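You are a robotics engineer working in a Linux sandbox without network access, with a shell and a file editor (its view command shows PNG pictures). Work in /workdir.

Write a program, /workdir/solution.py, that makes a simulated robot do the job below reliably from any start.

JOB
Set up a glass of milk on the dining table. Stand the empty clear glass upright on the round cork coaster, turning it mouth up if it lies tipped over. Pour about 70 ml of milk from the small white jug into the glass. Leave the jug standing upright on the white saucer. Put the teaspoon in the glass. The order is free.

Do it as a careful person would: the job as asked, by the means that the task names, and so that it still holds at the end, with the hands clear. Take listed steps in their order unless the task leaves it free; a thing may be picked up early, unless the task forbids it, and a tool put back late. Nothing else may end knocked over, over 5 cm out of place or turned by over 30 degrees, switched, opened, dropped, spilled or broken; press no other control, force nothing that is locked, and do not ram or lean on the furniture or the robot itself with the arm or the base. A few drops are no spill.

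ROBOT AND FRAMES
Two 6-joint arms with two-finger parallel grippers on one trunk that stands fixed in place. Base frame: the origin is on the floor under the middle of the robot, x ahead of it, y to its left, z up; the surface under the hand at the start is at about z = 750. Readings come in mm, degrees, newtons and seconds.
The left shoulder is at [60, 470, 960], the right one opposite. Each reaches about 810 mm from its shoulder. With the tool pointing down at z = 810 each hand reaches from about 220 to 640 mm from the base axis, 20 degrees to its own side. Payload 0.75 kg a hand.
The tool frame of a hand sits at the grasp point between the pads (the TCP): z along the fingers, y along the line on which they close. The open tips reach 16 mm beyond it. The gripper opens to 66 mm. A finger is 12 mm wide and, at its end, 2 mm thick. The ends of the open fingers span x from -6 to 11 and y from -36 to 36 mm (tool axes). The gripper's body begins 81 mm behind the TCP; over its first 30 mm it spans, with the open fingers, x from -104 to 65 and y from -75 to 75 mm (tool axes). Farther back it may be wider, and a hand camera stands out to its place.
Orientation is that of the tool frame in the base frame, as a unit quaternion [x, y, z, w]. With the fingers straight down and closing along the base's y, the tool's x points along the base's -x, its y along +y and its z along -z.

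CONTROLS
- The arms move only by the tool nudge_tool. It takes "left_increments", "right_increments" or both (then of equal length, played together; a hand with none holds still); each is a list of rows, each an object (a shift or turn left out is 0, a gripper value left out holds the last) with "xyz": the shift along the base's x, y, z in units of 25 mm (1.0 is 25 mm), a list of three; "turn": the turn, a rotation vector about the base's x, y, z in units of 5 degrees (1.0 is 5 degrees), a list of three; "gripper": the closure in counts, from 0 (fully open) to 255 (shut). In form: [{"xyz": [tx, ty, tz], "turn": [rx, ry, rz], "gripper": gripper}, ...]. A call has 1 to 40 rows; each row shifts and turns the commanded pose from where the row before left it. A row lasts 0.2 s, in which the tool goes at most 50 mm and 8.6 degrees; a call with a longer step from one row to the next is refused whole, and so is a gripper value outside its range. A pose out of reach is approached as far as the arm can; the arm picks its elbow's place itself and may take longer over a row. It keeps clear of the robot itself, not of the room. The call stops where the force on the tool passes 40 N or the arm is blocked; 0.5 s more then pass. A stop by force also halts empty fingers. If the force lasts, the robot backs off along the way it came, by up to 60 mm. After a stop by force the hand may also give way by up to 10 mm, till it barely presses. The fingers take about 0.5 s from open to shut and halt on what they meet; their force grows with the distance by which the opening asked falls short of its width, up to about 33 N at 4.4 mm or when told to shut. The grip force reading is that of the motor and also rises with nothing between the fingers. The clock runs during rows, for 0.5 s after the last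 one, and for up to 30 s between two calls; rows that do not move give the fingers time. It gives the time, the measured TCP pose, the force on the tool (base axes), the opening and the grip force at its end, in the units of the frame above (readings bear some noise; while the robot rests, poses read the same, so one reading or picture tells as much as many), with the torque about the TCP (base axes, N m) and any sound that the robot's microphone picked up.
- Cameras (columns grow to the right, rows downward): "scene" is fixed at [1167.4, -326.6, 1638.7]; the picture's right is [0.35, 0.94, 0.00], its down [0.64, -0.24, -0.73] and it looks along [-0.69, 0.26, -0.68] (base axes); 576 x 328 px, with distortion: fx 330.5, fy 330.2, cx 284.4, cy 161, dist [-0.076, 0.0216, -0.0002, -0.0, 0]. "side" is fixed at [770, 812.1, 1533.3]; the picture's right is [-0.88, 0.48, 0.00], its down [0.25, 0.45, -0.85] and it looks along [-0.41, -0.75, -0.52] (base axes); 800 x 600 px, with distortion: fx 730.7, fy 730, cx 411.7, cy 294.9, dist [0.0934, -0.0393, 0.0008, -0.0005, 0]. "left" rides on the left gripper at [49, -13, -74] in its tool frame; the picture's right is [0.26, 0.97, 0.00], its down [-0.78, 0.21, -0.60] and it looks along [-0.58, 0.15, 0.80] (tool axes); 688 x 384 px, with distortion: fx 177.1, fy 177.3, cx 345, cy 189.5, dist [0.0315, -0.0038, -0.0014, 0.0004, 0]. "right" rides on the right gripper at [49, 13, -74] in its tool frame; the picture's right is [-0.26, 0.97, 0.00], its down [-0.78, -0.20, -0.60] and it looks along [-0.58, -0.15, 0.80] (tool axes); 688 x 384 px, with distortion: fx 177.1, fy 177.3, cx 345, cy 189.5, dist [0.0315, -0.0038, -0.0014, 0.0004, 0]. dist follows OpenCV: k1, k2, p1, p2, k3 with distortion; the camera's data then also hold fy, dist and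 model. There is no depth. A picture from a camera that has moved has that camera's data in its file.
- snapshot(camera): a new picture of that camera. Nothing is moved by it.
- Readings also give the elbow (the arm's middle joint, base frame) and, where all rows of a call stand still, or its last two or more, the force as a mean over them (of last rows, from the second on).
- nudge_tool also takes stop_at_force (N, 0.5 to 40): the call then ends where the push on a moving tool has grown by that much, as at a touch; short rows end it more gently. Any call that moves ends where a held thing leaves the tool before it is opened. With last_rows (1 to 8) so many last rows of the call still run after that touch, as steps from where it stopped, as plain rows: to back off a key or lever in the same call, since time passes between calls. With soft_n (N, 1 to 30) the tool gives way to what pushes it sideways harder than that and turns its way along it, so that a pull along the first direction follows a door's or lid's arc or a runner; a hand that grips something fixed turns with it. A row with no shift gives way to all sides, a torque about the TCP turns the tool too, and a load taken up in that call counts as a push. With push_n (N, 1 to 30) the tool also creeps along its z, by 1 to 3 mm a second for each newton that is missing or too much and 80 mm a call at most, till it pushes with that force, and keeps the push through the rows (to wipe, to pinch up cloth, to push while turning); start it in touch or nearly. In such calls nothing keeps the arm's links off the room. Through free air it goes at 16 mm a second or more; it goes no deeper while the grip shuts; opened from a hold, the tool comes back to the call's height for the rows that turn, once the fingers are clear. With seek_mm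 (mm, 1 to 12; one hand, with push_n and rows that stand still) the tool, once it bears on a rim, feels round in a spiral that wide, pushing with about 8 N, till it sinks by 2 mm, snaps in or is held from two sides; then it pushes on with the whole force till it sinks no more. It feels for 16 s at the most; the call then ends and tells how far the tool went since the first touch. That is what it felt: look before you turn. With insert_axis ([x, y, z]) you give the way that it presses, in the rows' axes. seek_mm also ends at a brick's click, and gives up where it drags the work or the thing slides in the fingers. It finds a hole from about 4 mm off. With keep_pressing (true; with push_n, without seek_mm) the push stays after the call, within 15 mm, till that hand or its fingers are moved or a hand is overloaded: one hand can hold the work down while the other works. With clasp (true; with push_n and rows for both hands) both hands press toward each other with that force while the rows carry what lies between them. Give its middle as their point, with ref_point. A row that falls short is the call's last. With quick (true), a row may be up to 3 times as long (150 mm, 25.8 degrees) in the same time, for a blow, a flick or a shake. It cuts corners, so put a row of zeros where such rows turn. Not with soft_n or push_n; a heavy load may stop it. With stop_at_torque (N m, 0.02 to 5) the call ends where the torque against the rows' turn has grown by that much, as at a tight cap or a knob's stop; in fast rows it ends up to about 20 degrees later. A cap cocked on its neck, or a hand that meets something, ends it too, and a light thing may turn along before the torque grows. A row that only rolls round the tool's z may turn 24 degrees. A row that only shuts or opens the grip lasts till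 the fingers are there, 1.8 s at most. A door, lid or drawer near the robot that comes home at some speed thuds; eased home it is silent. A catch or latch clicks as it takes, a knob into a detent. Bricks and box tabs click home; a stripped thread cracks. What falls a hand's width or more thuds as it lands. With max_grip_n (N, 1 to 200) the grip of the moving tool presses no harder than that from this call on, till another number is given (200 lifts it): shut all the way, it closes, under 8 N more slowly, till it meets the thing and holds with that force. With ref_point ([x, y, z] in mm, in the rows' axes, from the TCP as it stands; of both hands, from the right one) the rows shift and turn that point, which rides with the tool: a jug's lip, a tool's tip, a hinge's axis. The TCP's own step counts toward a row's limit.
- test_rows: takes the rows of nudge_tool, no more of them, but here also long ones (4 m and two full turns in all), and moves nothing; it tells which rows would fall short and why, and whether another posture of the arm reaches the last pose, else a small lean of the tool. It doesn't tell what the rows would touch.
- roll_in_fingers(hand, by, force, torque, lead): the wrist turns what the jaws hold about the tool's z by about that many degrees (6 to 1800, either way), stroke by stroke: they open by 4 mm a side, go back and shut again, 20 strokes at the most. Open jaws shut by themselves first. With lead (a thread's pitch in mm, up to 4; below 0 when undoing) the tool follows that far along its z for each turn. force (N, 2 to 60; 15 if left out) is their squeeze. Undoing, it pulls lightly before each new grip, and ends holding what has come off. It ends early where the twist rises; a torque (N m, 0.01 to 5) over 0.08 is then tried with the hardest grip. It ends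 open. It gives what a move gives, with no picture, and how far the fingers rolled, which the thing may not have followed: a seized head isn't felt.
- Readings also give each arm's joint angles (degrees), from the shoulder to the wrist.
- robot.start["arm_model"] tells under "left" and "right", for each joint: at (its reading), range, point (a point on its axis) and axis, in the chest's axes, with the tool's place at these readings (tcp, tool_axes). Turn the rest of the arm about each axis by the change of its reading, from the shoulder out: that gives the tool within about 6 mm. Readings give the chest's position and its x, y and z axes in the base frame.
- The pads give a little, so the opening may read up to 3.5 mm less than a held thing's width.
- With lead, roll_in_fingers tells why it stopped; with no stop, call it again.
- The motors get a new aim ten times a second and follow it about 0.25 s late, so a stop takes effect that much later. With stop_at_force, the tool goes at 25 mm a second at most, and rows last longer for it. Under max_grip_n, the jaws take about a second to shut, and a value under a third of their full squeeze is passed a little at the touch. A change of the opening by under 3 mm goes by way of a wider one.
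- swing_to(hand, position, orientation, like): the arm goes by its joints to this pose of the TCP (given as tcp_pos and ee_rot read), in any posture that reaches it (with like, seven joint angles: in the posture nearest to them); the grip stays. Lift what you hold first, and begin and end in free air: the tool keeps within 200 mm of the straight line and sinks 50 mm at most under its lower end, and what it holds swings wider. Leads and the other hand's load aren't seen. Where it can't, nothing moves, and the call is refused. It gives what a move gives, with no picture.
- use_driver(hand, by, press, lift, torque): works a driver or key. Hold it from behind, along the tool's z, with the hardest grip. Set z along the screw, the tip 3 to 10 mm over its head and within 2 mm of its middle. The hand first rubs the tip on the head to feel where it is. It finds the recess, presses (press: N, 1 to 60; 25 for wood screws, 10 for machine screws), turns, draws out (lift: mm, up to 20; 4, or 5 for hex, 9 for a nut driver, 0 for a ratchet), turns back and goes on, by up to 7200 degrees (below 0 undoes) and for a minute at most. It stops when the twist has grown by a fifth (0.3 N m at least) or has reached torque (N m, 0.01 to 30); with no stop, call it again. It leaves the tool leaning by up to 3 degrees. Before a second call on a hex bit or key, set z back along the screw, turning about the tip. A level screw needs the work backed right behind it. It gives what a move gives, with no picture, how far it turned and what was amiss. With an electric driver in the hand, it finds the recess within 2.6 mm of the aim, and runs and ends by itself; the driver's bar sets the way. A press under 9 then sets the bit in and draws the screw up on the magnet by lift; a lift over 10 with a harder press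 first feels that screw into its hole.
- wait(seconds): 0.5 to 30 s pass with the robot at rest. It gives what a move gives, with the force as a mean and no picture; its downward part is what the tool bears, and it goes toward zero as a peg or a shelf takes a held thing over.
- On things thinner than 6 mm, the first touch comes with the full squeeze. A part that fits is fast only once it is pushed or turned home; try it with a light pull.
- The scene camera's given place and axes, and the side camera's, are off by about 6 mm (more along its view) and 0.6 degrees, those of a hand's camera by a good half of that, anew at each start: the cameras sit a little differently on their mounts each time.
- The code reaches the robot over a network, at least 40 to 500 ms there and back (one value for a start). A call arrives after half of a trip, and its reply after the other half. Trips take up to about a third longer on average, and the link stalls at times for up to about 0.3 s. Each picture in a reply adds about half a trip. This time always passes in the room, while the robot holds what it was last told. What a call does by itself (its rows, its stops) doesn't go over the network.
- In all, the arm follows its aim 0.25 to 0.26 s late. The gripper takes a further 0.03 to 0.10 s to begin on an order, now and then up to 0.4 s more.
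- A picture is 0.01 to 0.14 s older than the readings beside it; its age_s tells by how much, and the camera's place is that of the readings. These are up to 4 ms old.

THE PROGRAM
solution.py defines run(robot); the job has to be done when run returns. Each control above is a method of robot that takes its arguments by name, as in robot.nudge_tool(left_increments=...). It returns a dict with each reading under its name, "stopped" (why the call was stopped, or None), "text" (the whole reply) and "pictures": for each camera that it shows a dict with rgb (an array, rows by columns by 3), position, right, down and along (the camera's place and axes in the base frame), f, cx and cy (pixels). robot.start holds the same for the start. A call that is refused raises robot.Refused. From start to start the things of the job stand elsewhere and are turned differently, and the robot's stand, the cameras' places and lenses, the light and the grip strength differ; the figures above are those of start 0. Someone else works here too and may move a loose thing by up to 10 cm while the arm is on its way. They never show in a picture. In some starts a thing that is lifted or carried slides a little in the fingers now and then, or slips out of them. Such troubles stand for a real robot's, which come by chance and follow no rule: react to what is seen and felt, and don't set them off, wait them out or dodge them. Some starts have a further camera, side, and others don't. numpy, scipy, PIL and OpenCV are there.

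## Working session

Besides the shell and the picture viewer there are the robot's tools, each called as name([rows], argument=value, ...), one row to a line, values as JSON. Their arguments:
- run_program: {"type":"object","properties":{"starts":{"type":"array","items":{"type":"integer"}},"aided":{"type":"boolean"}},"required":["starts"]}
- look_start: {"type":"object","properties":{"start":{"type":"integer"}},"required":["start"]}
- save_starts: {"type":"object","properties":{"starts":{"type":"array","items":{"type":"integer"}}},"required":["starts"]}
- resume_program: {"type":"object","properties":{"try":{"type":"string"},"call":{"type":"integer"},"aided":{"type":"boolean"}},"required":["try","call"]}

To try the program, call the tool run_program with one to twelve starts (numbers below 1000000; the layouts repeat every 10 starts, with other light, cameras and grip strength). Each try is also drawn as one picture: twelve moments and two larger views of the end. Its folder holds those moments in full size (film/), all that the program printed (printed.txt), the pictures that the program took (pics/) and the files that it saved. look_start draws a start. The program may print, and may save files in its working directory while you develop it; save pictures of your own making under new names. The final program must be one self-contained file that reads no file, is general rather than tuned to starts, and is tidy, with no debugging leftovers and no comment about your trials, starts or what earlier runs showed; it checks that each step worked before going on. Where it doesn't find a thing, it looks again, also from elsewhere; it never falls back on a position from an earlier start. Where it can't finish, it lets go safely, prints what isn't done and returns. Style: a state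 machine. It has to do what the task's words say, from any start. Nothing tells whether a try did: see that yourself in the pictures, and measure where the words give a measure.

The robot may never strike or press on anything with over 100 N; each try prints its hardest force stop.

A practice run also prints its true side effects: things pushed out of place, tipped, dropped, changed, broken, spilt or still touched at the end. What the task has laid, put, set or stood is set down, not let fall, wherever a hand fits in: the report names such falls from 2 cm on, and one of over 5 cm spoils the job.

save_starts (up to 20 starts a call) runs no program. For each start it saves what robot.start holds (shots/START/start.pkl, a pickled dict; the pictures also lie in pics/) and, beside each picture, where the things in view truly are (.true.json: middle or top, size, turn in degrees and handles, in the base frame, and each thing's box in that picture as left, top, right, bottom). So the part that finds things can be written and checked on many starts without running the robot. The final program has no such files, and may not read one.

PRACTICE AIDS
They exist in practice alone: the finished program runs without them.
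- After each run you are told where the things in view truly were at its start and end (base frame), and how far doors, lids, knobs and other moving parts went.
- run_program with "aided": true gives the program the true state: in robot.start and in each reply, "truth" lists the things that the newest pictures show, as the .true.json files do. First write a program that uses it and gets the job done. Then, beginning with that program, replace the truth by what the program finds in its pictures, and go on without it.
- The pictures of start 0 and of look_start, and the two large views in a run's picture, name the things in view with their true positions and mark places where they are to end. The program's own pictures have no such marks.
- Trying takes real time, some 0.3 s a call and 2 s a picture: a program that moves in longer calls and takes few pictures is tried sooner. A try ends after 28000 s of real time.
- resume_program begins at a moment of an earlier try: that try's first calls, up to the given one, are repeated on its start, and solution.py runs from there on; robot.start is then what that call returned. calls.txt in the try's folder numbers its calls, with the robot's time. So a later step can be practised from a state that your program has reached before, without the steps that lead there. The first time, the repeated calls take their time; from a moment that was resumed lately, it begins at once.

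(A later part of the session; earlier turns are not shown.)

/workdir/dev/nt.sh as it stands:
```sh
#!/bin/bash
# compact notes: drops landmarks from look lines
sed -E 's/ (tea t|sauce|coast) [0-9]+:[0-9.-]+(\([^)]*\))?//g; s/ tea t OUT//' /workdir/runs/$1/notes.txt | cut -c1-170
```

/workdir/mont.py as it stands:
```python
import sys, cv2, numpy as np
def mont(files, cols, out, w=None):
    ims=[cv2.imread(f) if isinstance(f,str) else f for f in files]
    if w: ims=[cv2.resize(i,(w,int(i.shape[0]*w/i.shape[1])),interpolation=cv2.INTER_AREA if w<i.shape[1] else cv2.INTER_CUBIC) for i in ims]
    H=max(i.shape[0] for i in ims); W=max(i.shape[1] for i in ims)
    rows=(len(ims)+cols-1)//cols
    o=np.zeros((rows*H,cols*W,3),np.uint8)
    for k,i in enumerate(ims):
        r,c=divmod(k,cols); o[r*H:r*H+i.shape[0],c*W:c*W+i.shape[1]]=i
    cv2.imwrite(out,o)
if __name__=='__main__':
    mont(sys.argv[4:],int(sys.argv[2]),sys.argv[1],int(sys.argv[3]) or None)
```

```bash
cd /workdir && for s in 52 54; do echo "#### $s"; dev/nt.sh 013_start$s | grep -E "== take|goal|PRINT|found|STOP" | cut -c1-150 | head -24; done
```

```text
#### 52
[34 50s] found saucer [ 650. -282.  767.] y0 t0; coaster [300.  42. 753.] y0 t0; jug [ 398. -156.  800.] y133 t0; tea tin [595. -96. 808.] y1 t0; teas
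[34 50s] == take right jug ease 25 cost 1 tip [21.6 19.4 72.1] [ 44.   24.6  99.6  -3.   53.3 142. ]
[60 80s]    goal rest [ 440. -250.  750.] 120 q [ 30.1  25.   98.8   5.7  59.6 141.6] reach 19
[82 100s] == take right glass ease 25 cost 0 tip [-36.6   0.   62. ] [ 62.6  47.7  88.9 -87.5  63.6  42.9]
[105 128s]    goal rest coaster 105 q [60.  43.3 65.8  4.5 69.5 45.4] reach 28
[136 160s] == take right jug ease 25 cost 1 tip [ 21.6 -19.4  72.1] [32.7 32.4 85.8 -1.1 66.4 46.5]
[161 182s]    goal rest [ 440. -200.  750.] 120 q [35.2 32.8 85.1  4.9 60.5 43.2] reach 19
[187 205s] == take right jug ease 25 cost 1 tip [ 21.6 -19.4  72.1] [37.3 37.5 76.7 -0.8 70.6 51.3]
[215 229s]    goal rest [ 440. -150.  750.] 120 q [40.  39.1 73.5  3.6 66.5 49.3] reach 19
[235 248s] == take right jug ease 23 cost 1 tip [ 21.6 -19.4  72.1] [41.7 43.9 64.7 -0.3 76.3 55.8]
[259 268s]    goal rest [ 390. -100.  750.] 120 q [47.6 38.3 75.4  4.3 63.8 56.4] reach 20
[281 288s] == take right jug ease 22 cost 1 tip [ 21.6 -19.4  72.1] [49.5 44.6 63.4  0.1 77.2 62.5]
[308 312s]    goal rest [ 390. -100.  750.] 120 q [47.9 38.9 73.9  3.6 65.4 58.8] reach 19
[336 336s] == take right jug ease 21 cost 1 tip [ 21.6 -19.4  72.1] [49.5 44.9 62.8  0.1 77.5 62.6]
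[362 359s]    goal rest [ 390. -100.  750.] 120 q [47.4 38.3 75.5  4.9 63.4 57.6] reach 20
[386 380s] == take right jug ease 20 cost 1 tip [ 21.6 -19.4  72.1] [49.3 45.2 62.2  0.1 77.8 62.5]
[409 400s]    goal rest [ 390. -100.  750.] 120 q [47.6 38.1 75.9  4.7 63.  55.9] reach 20
[429 419s] == take right jug ease 22 cost 1 tip [ 21.6 -19.4  72.1] [49.5 44.5 63.5  0.1 77.2 63. ]
[457 443s]    goal rest [ 390. -100.  750.] 120 q [48.2 39.3 73.2  2.9 66.6 57. ] reach 18
[484 466s] == take right jug ease 21 cost 1 tip [ 21.6 -19.4  72.1] [49.5 45.  62.7  0.1 77.6 62.5]
[509 488s]    goal rest [ 390. -100.  750.] 120 q [48.6 40.9 69.7  1.7 70.6 58.7] reach 17
[533 508s] == take right jug ease 20 cost 1 tip [ 21.6 -19.4  72.1] [49.3 45.2 62.3  0.1 77.8 62.9]
[558 529s]    goal rest [ 390. -100.  750.] 120 q [47.9 38.9 74.   3.6 65.6 56.4] reach 19
[583 552s] == take right jug ease 21 cost 1 tip [ 21.6 -19.4  72.1] [49.5 44.7 63.2  0.1 77.4 62.9]
#### 54
[34 51s] found saucer [ 539. -409.  767.] y0 t0; coaster [316. -32. 753.] y0 t0; jug [ 314. -180.  800.] y97 t0; tea tin [ 598. -102.  808.] y-0 t0; t
[34 51s] == take right jug ease 25 cost 1 tip [21.6 19.4 72.1] [ 53.5  17.2 111.9  -4.3  52.5   9.3]
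[57 78s]    goal rest [ 290. -150.  750.] 90 q [ 55.3  19.8 107.6   6.7  52.3   7.9] reach 19
[81 101s] == take right jug ease 25 cost 1 tip [21.6 19.4 72.1] [ 60.1  21.8 104.3  -3.7  56.5  21.9]
[103 121s]    goal rest [ 290. -150.  750.] 90 q [ 55.3  19.6 108.    7.1  51.9   7.1] reach 19
[128 144s] == take right jug ease 25 cost 1 tip [21.6 19.4 72.1] [ 60.   21.7 104.5  -3.7  56.4  21.5]
[155 168s]    goal rest [ 290. -150.  750.] 90 q [ 57.7  19.1 108.5   2.2  51.5  11.2] reach 18
[180 191s] == take right jug ease 25 cost 1 tip [21.6 19.4 72.1] [ 59.9  21.3 105.1  -3.7  56.1  20.8]
[201 210s]    goal rest [ 290. -150.  750.] 90 q [ 55.3  19.5 108.1   7.1  52.1   6.9] reach 19
[225 231s] == take right jug ease 25 cost 1 tip [21.6 19.4 72.1] [ 60.3  21.5 104.6  -3.7  56.4  21.8]
[246 250s]    goal rest [ 290. -150.  750.] 90 q [ 55.9  19.6 107.8   5.4  52.3  10.1] reach 19
[266 269s] == take right jug ease 25 cost 1 tip [21.6 19.4 72.1] [ 60.   21.5 104.9  -3.7  56.2  21.8]
[287 288s]    goal rest [ 290. -150.  750.] 90 q [ 58.7  19.1 108.3  -0.3  51.9  15.1] reach 17
[310 310s] == take right jug ease 25 cost 1 tip [21.6 19.4 72.1] [ 59.9  21.1 105.3  -3.8  56.   20.6]
[333 331s]    goal rest [ 290. -150.  750.] 90 q [ 55.9  19.6 107.7   5.4  52.8   8.4] reach 18
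[359 356s] == take right jug ease 25 cost 1 tip [21.6 19.4 72.1] [ 59.8  21.5 104.7  -3.7  56.2  21.1]
[387 381s]    goal rest [ 290. -150.  750.] 90 q [ 56.8  19.2 108.1   3.4  52.1  11.3] reach 17
[408 399s] == take right jug ease 25 cost 1 tip [21.6 19.4 72.1] [ 60.   21.2 105.2  -3.7  56.1  21.6]
[431 421s]    goal rest [ 290. -150.  750.] 90 q [ 55.8  19.5 107.9   5.8  52.5   8.8] reach 19
[452 441s] == take right jug ease 25 cost 1 tip [21.6 19.4 72.1] [ 60.1  21.2 105.2  -3.7  56.1  21.9]
[475 462s]    goal rest [ 290. -150.  750.] 90 q [ 55.5  19.6 107.9   6.3  52.5   8.5] reach 19
[495 480s] == take right jug ease 25 cost 1 tip [21.6 19.4 72.1] [ 60.1  21.2 105.1  -3.7  56.2  22.4]
[516 500s]    goal rest [ 290. -150.  750.] 90 q [ 55.8  19.3 108.3   5.7  52.    8. ] reach 18
[536 519s] == take right jug ease 25 cost 1 tip [21.6 19.4 72.1] [ 60.1  21.3 105.   -3.7  56.2  22.2]
```

```bash
cd /workdir && for s in 50 57; do echo "#### $s"; dev/nt.sh 013_start$s | grep -E "== take|goal|PRINT|STOP" | cut -c1-150 | head -40; done
```

```text
#### 50
[34 58s] == take right glass ease 25 cost 0 tip [-36.6   0.   62. ] [  65.3   38.2  112.4 -106.9   57.9   61.3]
[57 94s]    goal rest [290. -50. 750.] 90 q [59.2 27.3 96.7  0.9 51.9 58.8] reach 28
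[79 123s] == take right jug ease 25 cost 1 tip [ 21.6 -19.4  72.1] [  28.9   18.3  110.7   -3.4   55.2 -105.7]
[103 152s]    goal pour glass 330 q [ 81.   45.8  79.9 -72.5 100.8  84.7] reach 19
[231 336s]    goal rest saucer 240 q [ 5.  45.6 60.1 -3.7 74.8 78.5] reach 18
[260 374s] == take left glass ease 25 cost 0 tip [36.6  0.  65. ] [-63.   41.7  70.9  -0.8  64.9 117. ]
[288 410s]    goal rest coaster 120 q [-36.9  22.2 104.   -2.3  52.1 114.6] reach 29
[311 439s] == take right teaspoon ease 25 cost 3 tip [-12.6   0.    2.5] [51.1 53.2 62.6 -5.9 45.4 14.3]
[343 482s]    goal rest [440.   0. 750.] 210 q [50.8 53.8 62.3  1.6 44.5 21.6] reach 16
[367 507s] == take left teaspoon ease 19 cost 6 tip [-36.    0.7   2.8] [-46.7  56.3  56.   -2.7  56.  105. ]
[406 556s]    goal dip glass 240 q [-64.2  46.1  85.2  63.6  94.8  39.4] reach 7
[410 564s] PRINT Setback: the glass is not seen where it was.
[434 604s]    goal dip glass 225 q [-60.9  50.4  70.5  54.9 101.2  50.7] reach 4
[438 612s] PRINT Setback: the glass is not seen where it was.
[462 652s]    goal dip glass 225 q [-60.5  48.2  74.9  56.3  96.8  47.4] reach 0
[466 660s] PRINT Setback: the glass is not seen where it was.
[490 702s]    goal dip glass 225 q [-60.2  49.2  71.7  54.5  99.1  49.2] reach 0
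[494 710s] PRINT Setback: the glass is not seen where it was.
[518 751s]    goal dip glass 225 q [-59.8  50.8  69.   53.8 101.4  50.7] reach 0
[522 759s] PRINT Setback: the glass is not seen where it was.
[546 800s]    goal dip glass 210 q [-62.   47.2  77.6  59.3  94.   53. ] reach 0
[550 808s] PRINT Setback: the glass is not seen where it was.
[574 849s]    goal dip glass 210 q [-62.2  48.1  76.3  58.5  95.   53.6] reach 0
[578 857s] PRINT Setback: the glass is not seen where it was.
[602 898s]    goal dip glass 210 q [-62.   49.   74.7  58.   96.5  54.7] reach 0
[606 906s] PRINT Setback: the glass is not seen where it was.
[630 947s]    goal dip glass 210 q [-62.   49.2  74.5  58.4  96.9  54.4] reach 0
[634 955s] PRINT Setback: the glass is not seen where it was.
[658 996s]    goal dip glass 210 q [-62.   48.6  75.2  57.8  95.8  54. ] reach 0
[662 1004s] PRINT Setback: the glass is not seen where it was.
[686 1045s]    goal dip glass 210 q [-64.4  51.1  74.7  61.8 100.   49.7] reach 0
[690 1053s] PRINT Setback: the glass is not seen where it was.
[714 1094s]    goal dip glass 210 q [-64.4  51.   75.5  62.5  99.7  48.3] reach 0
[718 1102s] PRINT Setback: the glass is not seen where it was.
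[742 1143s]    goal dip glass 210 q [-62.   48.4  75.9  58.1  95.6  53.2] reach 0
[746 1151s] PRINT Setback: the glass is not seen where it was.
[770 1192s]    goal dip glass 210 q [-64.4  50.8  75.2  61.7  99.6  49. ] reach 0
[774 1200s] PRINT Setback: the glass is not seen where it was.
[798 1241s]    goal dip glass 210 q [-64.7  50.1  77.   62.6  98.4  47.4] reach 0
[802 1249s] PRINT Setback: the glass is not seen where it was.
#### 57
[34 54s] == take right glass ease 25 cost 0 tip [-36.6   0.   62. ] [ 62.2  43.9  97.4 -94.3  59.4  48.5]
[67 111s]    goal rest [ 340. -100.  750.] 90 q [47.4 25.6 99.6  5.8 52.7 46.3] reach 29
[94 139s] == take right jug ease 25 cost 1 tip [21.6 19.4 72.1] [ 14.5  20.3 107.    7.4  55.6 143.4]
[115 163s]    goal pour glass 120 q [ 32.7  19.8 116.3  89.2  65.1 -89.4] reach 6
[119 170s] PRINT Setback: the glass is not seen where it was.
[131 192s]    goal pour glass 120 q [ 32.   20.1 114.6  86.2  66.6 -84.6] reach 2
[137 205s] PRINT Setback: the jug is not between the fingers.
[163 248s] == take right jug ease 25 cost 1 tip [21.6 19.4 72.1] [ 50.2  17.9 111.1   2.2  56.1  77.5]
[194 281s] PRINT Setback: the glass is not seen where it was.
[206 298s]    goal pour glass 135 q [ 24.9  44.1  83.8  73.9 102.8 -88.1] reach 20
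[214 314s] STOP stopped in row 9 (right hand): the held thing left the tool; the commanded pose is now the measured one [[-4.9, 2.4, -1.4], [8.1, 15.6
[214 314s] PRINT Setback: the right arm was stopped: stopped in row 9 (right hand): the held thing left the tool; the commanded pose is now the measur
[240 356s] == take right jug ease 25 cost 1 tip [21.6 19.4 72.1] [63.2 28.  94.  -2.4 59.7 12.1]
[270 392s]    goal pour glass 135 q [ 23.2  31.9  97.2  72.5  87.  -88. ] reach 12
[368 516s]    goal rest [290. -50. 750.] 120 q [64.6 28.9 89.5 -0.8 57.7 -3.1] reach 5
[390 540s] == take right jug ease 25 cost 1 tip [ 21.6 -19.4  72.1] [  62.2   41.3   69.4    0.8   75.  -104.4]
[418 568s]    goal rest [290.   0. 750.] 120 q [  63.2   43.4   65.7    3.7   67.4 -100.2] reach 20
[440 589s] == take right jug ease 25 cost 1 tip [21.6 19.4 72.1] [67.8 41.1 69.6 -2.3 69.9 -1.3]
[466 615s]    goal rest [290.   0. 750.] 120 q [ 63.5  41.4  69.5   8.6  70.4 -13.3] reach 20
[489 636s] == take right jug ease 25 cost 1 tip [21.6 19.4 72.1] [68.3 40.3 71.2 -2.5 69.3 -0. ]
[518 663s]    goal rest [290.   0. 750.] 120 q [ 63.5  41.2  70.    8.7  70.  -13.6] reach 20
[544 687s] == take right jug ease 25 cost 1 tip [21.6 19.4 72.1] [68.2 40.7 70.5 -2.4 69.6 -0.4]
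[574 714s]    goal rest [290.   0. 750.] 120 q [ 64.2  41.1  69.8   6.8  70.  -10.4] reach 19
[601 738s] == take right jug ease 25 cost 1 tip [21.6 19.4 72.1] [68.  41.  70.  -2.4 69.8 -1.6]
[623 758s]    goal rest [290.   0. 750.] 120 q [ 64.   40.9  70.2   7.5  70.1 -12.4] reach 19
[648 781s] == take right jug ease 25 cost 1 tip [21.6 19.4 72.1] [68.6 40.6 70.6 -2.4 69.7  1.5]
[676 806s]    goal rest [290.   0. 750.] 120 q [64.6 41.  69.7  5.8 70.3 -9.3] reach 18
[709 836s] == take right jug ease 25 cost 1 tip [21.6 19.4 72.1] [68.  40.7 70.5 -2.3 69.6 -2.3]
[738 862s]    goal rest [290.   0. 750.] 120 q [64.  41.  69.8  7.2 69.9 -9.1] reach 19
[763 885s] == take right jug ease 25 cost 1 tip [21.6 19.4 72.1] [68.2 40.8 70.4 -2.3 69.6 -2.1]
[791 910s]    goal rest [290.   0. 750.] 120 q [ 64.1  41.3  69.3   7.   70.7 -10.9] reach 19
[816 933s] == take right jug ease 25 cost 1 tip [21.6 19.4 72.1] [68.1 40.6 70.7 -2.3 69.5 -1.6]
[838 953s]    goal rest [290.   0. 750.] 120 q [ 63.6  41.2  69.8   8.2  70.3 -11.9] reach 20
[862 975s] == take right jug ease 25 cost 1 tip [21.6 19.4 72.1] [68.1 40.6 70.7 -2.3 69.6 -0.6]
[887 998s]    goal rest [290.   0. 750.] 120 q [ 63.7  41.4  69.3   8.   70.8 -11.5] reach 20
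[909 1018s] == take right jug ease 25 cost 1 tip [21.6 19.4 72.1] [68.1 41.  70.  -2.3 69.8 -2.3]
[940 1046s]    goal rest [290.   0. 750.] 120 q [ 62.8  40.9  70.8  10.2  69.4 -16.1] reach 20
[967 1071s] == take right jug ease 25 cost 1 tip [21.6 19.4 72.1] [68.3 41.6 68.9 -2.3 70.4 -0.9]
[994 1096s]    goal rest [290.   0. 750.] 120 q [ 64.2  41.2  69.6   6.9  70.4 -10.5] reach 19
[1017 1117s] == take right jug ease 25 cost 1 tip [21.6 19.4 72.1] [68.1 41.  70.1 -2.3 69.8 -1.5]
```

```bash
cd /workdir && dev/nt.sh 013_start57 | awk -F'[][ ]' '$2>=94 && $2<=300' | grep -v "^\[\(1[4-5].\|16[0-2]\|2[23].\) " | cut -c1-150 | head -120
```

```text
[94 139s]   look r w28.9 1/0.1 jug 106:1.00(2,1,0) glass 193:0.52(2,0,0)
[94 139s] == take right jug ease 25 cost 1 tip [21.6 19.4 72.1] [ 14.5  20.3 107.    7.4  55.6 143.4]
[96 145s]   look r w28.9 1/0.5 jug 225:0.91(1,0,0) glass 124:0.60(1,1,0)
[99 147s]   look r w28.9 0/0.0 jug 212:0.89(1,-0,0) glass 132:0.59(2,1,0)
[103 150s]   look r w28.9 0/0.1 jug 238:0.93(1,-0,0) glass 116:0.61(1,1,0)
[106 153s]   look r w28.9 0/0.0 jug 257:0.95(1,0,0) glass 100:0.62(1,1,0)
[112 160s]   look r w4.6 0/0.0 jug* 201:1.00(2,-0,1 t9/7) glass 50:0.51(1,1,0)
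[115 163s]   look r w3.7 0/0.0 jug* 237:0.51(-1,2,11 t11/3) glass 89:0.61(2,1,0)
[115 163s] == deliver
[115 163s]    goal pour glass 120 q [ 32.7  19.8 116.3  89.2  65.1 -89.4] reach 6
[118 170s]   look l w65.9 not aligned
[119 170s]   look l w65.9 not aligned
[119 170s] PRINT Setback: the glass is not seen where it was.
[119 170s] == recover
[119 170s] == survey
[120 170s]   look r w3.7 0/0.0 jug* 243:0.66(-0,1,7 t11/4)
[123 179s]   look l w65.9 10/1.7 teasp 36:1.00(-0,-2,0)
[125 183s]   look l w65.9 3/0.9 teasp 36:0.96(-0,-2,0)
[127 186s]   look l w65.9 2/0.3 teasp 41:1.00(-1,-1,0)
[129 190s]   look l w65.9 3/1.0 teasp 45:1.00(-1,0,0)
[131 192s]   look l w65.9 2/0.5 jug* 33:0.96(-2,1,4 t10/4) teasp 29:1.00(-0,-1,0)
[131 192s] found saucer [ 651. -284.  767.] y0 t0; coaster [250. 132. 753.] y0 t0; jug [ 418. -349.  812.] y-82 t10; tea tin [ 599. -101.  808.] y1 t0
[131 192s] == deliver
[131 192s]    goal pour glass 120 q [ 32.   20.1 114.6  86.2  66.6 -84.6] reach 2
[134 198s]   look l w65.9 1/0.7 jug* 43:0.58(-2,3,4 t9/4) glass 166:0.68(1,-1,0)
[136 202s]   look r w3.7 1/0.1 jug* 205:0.75(0,-1,5 t7/2)
[137 205s] PRINT Setback: the jug is not between the fingers.
[137 205s] == recover
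[139 209s] == survey
[163 248s]   look l w65.9 0/0.2 teasp 30:1.00(-2,-1,0) glass 20:0.68(1,-2,0)
[163 248s] found saucer [ 652. -283.  767.] y0 t0; coaster [250. 135. 753.] y0 t0; jug [ 291. -204.  800.] y22 t0; tea tin [ 598. -100.  808.] y1 t0; 
[163 248s] == take right jug ease 25 cost 1 tip [21.6 19.4 72.1] [ 50.2  17.9 111.1   2.2  56.1  77.5]
[166 255s]   look r w65.9 2/0.3 jug 263:0.76(3,-1,0) glass 256:0.49(1,-2,0)
[172 260s]   look r w28.9 0/0.1 jug 214:0.71(3,-1,0) glass 249:0.44(1,-2,0)
[177 264s]   look r w28.9 0/0.1 jug 233:0.72(3,-1,0) glass 278:0.54(1,-2,0)
[185 271s]   look r w28.9 0/0.0 jug 264:0.78(3,-1,0) glass OUT(-53,36,0)
[191 278s]   look r w4.7 1/0.2 jug* 202:0.94(3,-0,0 t9/8) glass OUT(-53,36,0)
[194 281s]   look r w4.7 0/0.0 jug* 200:0.90(2,-0,1 t10/9) glass OUT(-53,36,0)
[194 281s] PRINT Setback: the glass is not seen where it was.
[194 281s] == recover
[194 281s] == survey
[195 281s]   look r w4.7 0/0.0 jug* 199:0.90(2,0,0 t10/9)
[198 286s]   look l w65.9 0/0.1 jug* 152:0.97(0,-1,-1 t9/8) teasp 35:1.00(-1,-1,0)
[200 288s]   look l w65.9 1/0.2 jug* 69:1.00(-1,-1,-2 t9/8) teasp 37:0.93(-2,-1,0)
[202 291s]   look l w65.9 1/0.2 teasp 49:0.97(-2,-1,0)
[204 296s]   look l w65.9 1/0.3 teasp 45:1.00(-1,-0,0)
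[206 298s]   look l w65.9 1/0.2 teasp 30:1.00(-2,-1,0)
[206 298s] found saucer [ 652. -283.  767.] y0 t0; coaster [249. 135. 753.] y0 t0; jug [ 290. -205.  831.] y17 t9; tea tin [ 598. -100.  808.] y1 t0; 
[206 298s] == deliver
[206 298s]    goal pour glass 135 q [ 24.9  44.1  83.8  73.9 102.8 -88.1] reach 20
[209 305s]   look l w65.9 3/0.6 jug* 65:0.68(-3,-3,-1 t9/8) glass 138:0.77(-1,3,0)
[211 308s]   look r w4.7 2/0.3 jug* 203:1.00(2,-2,2 t7/7)
[213 311s]   look r w4.7 3/0.3 jug* 187:1.00(-0,1,2 t6/6) glass 57:0.86(-2,1,0)
[214 314s] STOP stopped in row 9 (right hand): the held thing left the tool; the commanded pose is now the measured one [[-4.9, 2.4, -1.4], [8.1, 15.6
[214 314s] PRINT Setback: the right arm was stopped: stopped in row 9 (right hand): the held thing left the tool; the commanded pose is now the measur
[214 314s] == recover
[216 318s] == survey
[240 356s]   look l w65.9 1/0.2 teasp 30:1.00(-3,-0,0) glass 47:0.50(-1,-1,0)
[240 356s] found saucer [ 652. -283.  767.] y0 t0; coaster [249. 135. 753.] y0 t0; jug [285. -77. 800.] y103 t0; tea tin [ 598. -100.  808.] y1 t0; te
[240 356s] == take right jug ease 25 cost 1 tip [21.6 19.4 72.1] [63.2 28.  94.  -2.4 59.7 12.1]
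[243 366s]   look r w66.3 2/0.3 jug 243:0.96(0,-1,0) teasp 42:0.81(-3,-1,0) glass 82:0.64(-1,-1,0)
[249 372s]   look r w29.0 1/0.1 jug 193:0.92(1,-2,0) teasp 18:0.86(-3,-1,0) glass 116:0.54(-1,-1,0)
[252 374s]   look r w29.0 0/0.0 jug 215:0.92(0,-2,0) teasp 19:0.93(-3,-1,0) glass 113:0.62(-1,-1,0)
[261 382s]   look r w29.0 0/0.0 jug 236:0.92(0,-2,0) teasp 18:0.78(-3,-1,0) glass 116:0.63(-2,-1,0)
[267 388s]   look r w4.6 2/0.1 jug* 179:0.95(-1,-1,1 t5/9) glass 97:0.54(-2,-1,0)
[270 392s]   look r w3.9 1/0.1 jug* 203:0.84(1,-1,6 t8/1) glass 53:0.73(-2,-1,0)
[270 392s] == deliver
[270 392s]    goal pour glass 135 q [ 23.2  31.9  97.2  72.5  87.  -88. ] reach 12
[273 399s]   look l w65.9 2/0.4 jug* 96:0.72(2,-1,3 t6/1) glass 159:0.79(-2,-1,0)
[275 402s]   look r w3.9 1/0.1 jug* 220:0.81(-1,-2,2 t3/5) teasp 11:0.76(-3,-0,0) glass 241:0.40(-2,-1,0)
[275 402s] == pour
[279 405s]   look l w65.9 0/0.1 jug* 67:0.96(-1,-0,2 t1/3) glass 161:0.75(-2,-1,0)
[280 405s]   look r w3.9 0/0.1 jug* 217:0.98(-2,-2,1 t2/3) glass 240:0.40(-2,-1,0)
[283 410s]   look l w65.9 0/0.0 jug* 87:0.99(-2,-1,1 t20/20) glass 162:0.77(-2,-1,0)
[284 410s]   look r w3.9 4/0.4 jug* 214:0.99(0,-1,-2 t20/20) glass 256:0.62(-2,-0,0)
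[287 414s]   look l w65.9 0/0.0 jug* 58:0.57(-1,-2,-0 t31/30) glass 150:0.74(-2,-1,0)
[288 414s]   look r w3.9 1/0.2 jug* 208:0.98(2,-1,-0 t30/30) glass 317:0.64(1,-0,0)
[291 417s]   look r w3.9 1/0.1 jug* 204:0.99(2,-1,0 t33/34) glass 311:0.68(1,-0,0)
[293 420s]   look l w65.9 0/0.0 jug* 58:0.60(-2,-2,1 t33/33) glass 154:0.80(-2,-0,0)
[293 420s]    tilt 33.4 milk 0.0
[295 421s]   look r w3.9 0/0.0 jug* 200:1.00(1,-1,1 t36/36) glass 318:0.67(1,-0,0)
[297 424s]   look l w65.9 0/0.1 jug* 59:0.60(-1,-0,2 t36/36) glass 151:0.77(-2,-0,0)
[297 424s]    tilt 36.4 milk 0.0
[299 426s]   look r w3.9 0/0.1 jug* 199:1.00(-2,-2,-0 t38/39) glass 337:0.64(-2,-0,0)
```

View /workdir/runs/013_start57/film.png

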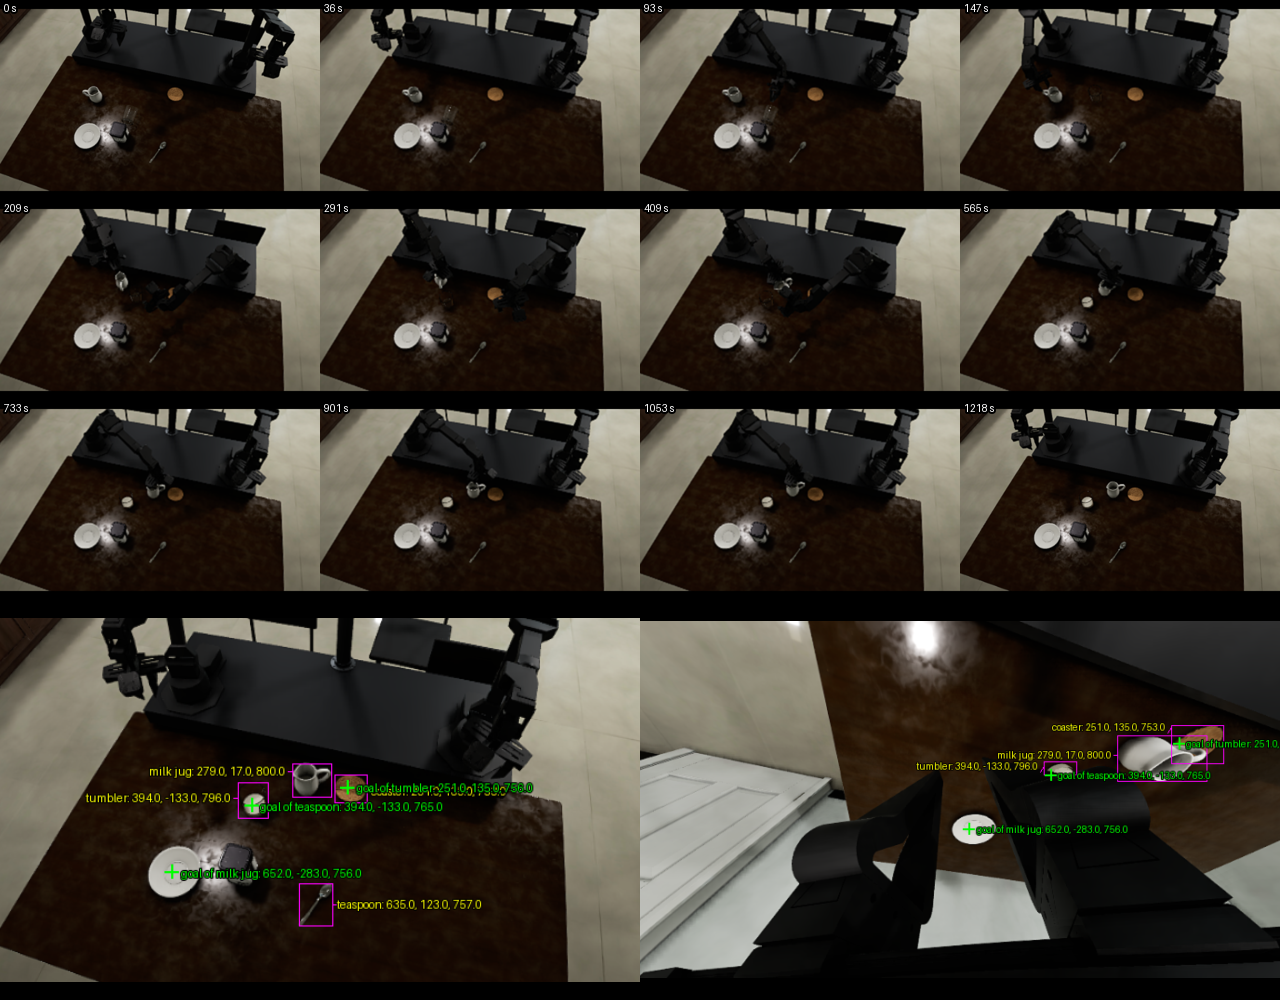

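```bash
cd /workdir && awk -F'[][ ]' '$2>=14 && $2<=34' runs/013_start57/notes.txt | cut -c1-210; dev/nt.sh 013_start50 | awk -F'[][ ]' '$2>=367 && $2<=440' | cut -c1-150; python mont.py viz/a.png 3 660 runs/013_start50/o{406,409,410,437}.jpg runs/013_start57/o{026,032}.jpg; ls runs/013_start57/o0[23]*
```

```text
[14 20s]   look r w66.0 1/0.2 sauce 41:1.00(-7,1,0) jug 177:0.96(4,0,0)
[16 23s]   look r w66.0 1/0.7 jug 196:1.00(6,-2,0)
[18 26s]   look r w66.0 1/0.2 sauce 62:1.00(-3,0,0) jug 203:0.97(3,-2,0)
[20 30s]   look r w66.0 1/0.7 sauce 89:1.00(-2,-4,0) jug 60:1.00(2,-0,0)
[22 33s]   look r w66.0 3/0.3 jug 199:0.97(3,0,0)
[26 38s]   look l w65.9 not aligned
[28 41s]   look l w65.9 not aligned
[30 45s]   look l w65.9 not aligned
[32 51s]   look l w65.9 not aligned
[34 54s]   look l w65.9 not aligned
[34 54s] found saucer [ 651. -287.  767.] y0 t0; coaster [248. 135. 753.] y0 t0; jug [ 413. -352.  800.] y-83 t0; tea tin [ 595. -103.  808.] y-0 t0; teaspoon [633. 118. 757.] y156 t0; glass [479. -88. 786.] y1
[34 54s] == take right glass ease 25 cost 0 tip [-36.6   0.   62. ] [ 62.2  43.9  97.4 -94.3  59.4  48.5]
[367 507s]   look r w20.2 1/0.5 teasp 153:0.87(-2,-6,0) glass 148:0.82(0,-4,0)
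[367 507s] == take left teaspoon ease 19 cost 6 tip [-36.    0.7   2.8] [-46.7  56.3  56.   -2.7  56.  105. ]
[370 518s]   look l w28.8 3/0.8 jug 11:0.76(-1,0,0) teasp 109:0.37(0,3,0) glass 130:0.59(2,4,0)
[374 523s]      settle left 2.7
[375 523s]   look l w19.7 1/0.2 jug 11:0.88(-1,1,0) teasp 85:0.33(0,3,0) glass 129:0.57(2,4,0)
[377 527s]   look l w19.7 2/0.4 teasp 142:0.42(0,3,0)
[378 528s]    force left 32 [46.5, 53.9, 0.0, 57.0, 3.1, 57.1, -104.8]
[384 535s]    force left 28 [46.6, 56.0, 0.0, 55.6, 3.4, 56.8, -104.7]
[387 537s]   look l w19.7 1/0.1 jug 12:1.00(-1,0,0) teasp 148:0.53(0,3,0)
[392 542s]    force left 28 [46.7, 56.0, 0.0, 55.0, 3.3, 56.8, -104.8]
[397 547s]    pressed: height 6.5 -> -0.6 in 4
[399 549s]   look l w1.8 1/0.1 jug 17:0.92(-1,0,0) teasp* OUT(1,-2,-3 t0/73)
[401 552s]    force left 31 [46.4, 54.5, 0.0, 55.2, 2.9, 58.5, -104.3]
[402 553s]    force left 33 [46.5, 54.2, 0.0, 55.8, 3.1, 58.2, -104.5]
[404 555s]    force left 30 [46.6, 54.5, 0.0, 54.6, 3.1, 58.5, -104.6]
[406 556s]   look l w1.8 1/0.3 teasp* OUT(3,-2,-3 t1/73)
[406 556s] == deliver
[406 556s]    goal dip glass 240 q [-64.2  46.1  85.2  63.6  94.8  39.4] reach 7
[409 564s]   look r w66.1 1/0.1
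[410 564s]   look r w66.1 0/0.0
[410 564s] PRINT Setback: the glass is not seen where it was.
[410 564s] == recover
[410 564s] == survey
[413 570s]   look r w66.1 3/0.4 jug 59:0.89(-1,0,0) teasp* 19:0.18(5,-4,3 t8/74)
[415 573s]   look r w66.1 2/0.1 jug 49:0.92(-1,0,0) teasp* 34:0.31(4,-2,1 t8/74)
[417 577s]   look r w66.1 3/0.2 jug 57:0.89(-1,0,0)
[419 581s]   look r w66.1 2/0.3 jug 110:0.98(-1,0,0)
[421 584s]   look r w66.1 1/0.1 jug 72:0.95(-1,0,0) teasp* 29:0.24(3,-2,3 t15/74)
[422 584s]   look l w1.8 1/0.2 jug 10:1.00(-1,0,0) teasp* 49:0.39(0,3,-6 t11/74)
[422 584s] found saucer [ 624. -429.  767.] y0 t0; coaster [408. 175. 753.] y0 t0; jug [ 617. -446.  806.] y-120 t0; tea tin [ 601. -106.  808.] y4 t0
[425 590s]   look r w66.1 2/0.1 jug 39:0.93(-1,0,0) teasp* 62:0.20(1,-0,-7 t8/74)
[427 593s]   look r w66.1 2/0.2 teasp* OUT(1,-0,-7 t8/74)
[429 596s]   look r w66.1 3/0.3 jug 28:0.86(-1,-0,0)
[431 601s]   look r w66.1 2/0.2 jug 65:1.00(-1,-0,0) teasp* 41:0.68(6,2,-4 t25/74)
[433 604s]   look r w66.1 2/0.1 jug 67:0.90(-1,0,0)
[434 604s]   look l w1.8 0/0.1 jug 13:1.00(-4,-6,0) teasp* 52:0.65(-4,1,-11 t25/74)
[434 604s] found saucer [ 624. -428.  767.] y0 t0; coaster [408. 176. 753.] y0 t0; jug [ 617. -446.  806.] y-120 t0; tea tin [ 601. -105.  808.] y4 t0
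[434 604s] == deliver
[434 604s]    goal dip glass 225 q [-60.9  50.4  70.5  54.9 101.2  50.7] reach 4
[437 612s]   look r w66.1 2/0.2 teasp* 10:0.22(-4,0,-12 t25/75)
[438 612s]   look r w66.1 0/0.0 teasp* 10:0.48(-3,-0,-13 t27/75)
[438 612s] PRINT Setback: the glass is not seen where it was.
[438 612s] == recover
[438 612s] == survey
runs/013_start57/o020.jpg
runs/013_start57/o022.jpg
runs/013_start57/o026.jpg
runs/013_start57/o028.jpg
runs/013_start57/o030.jpg
runs/013_start57/o032.jpg
runs/013_start57/o034.jpg
runs/013_start57/o037.jpg
```

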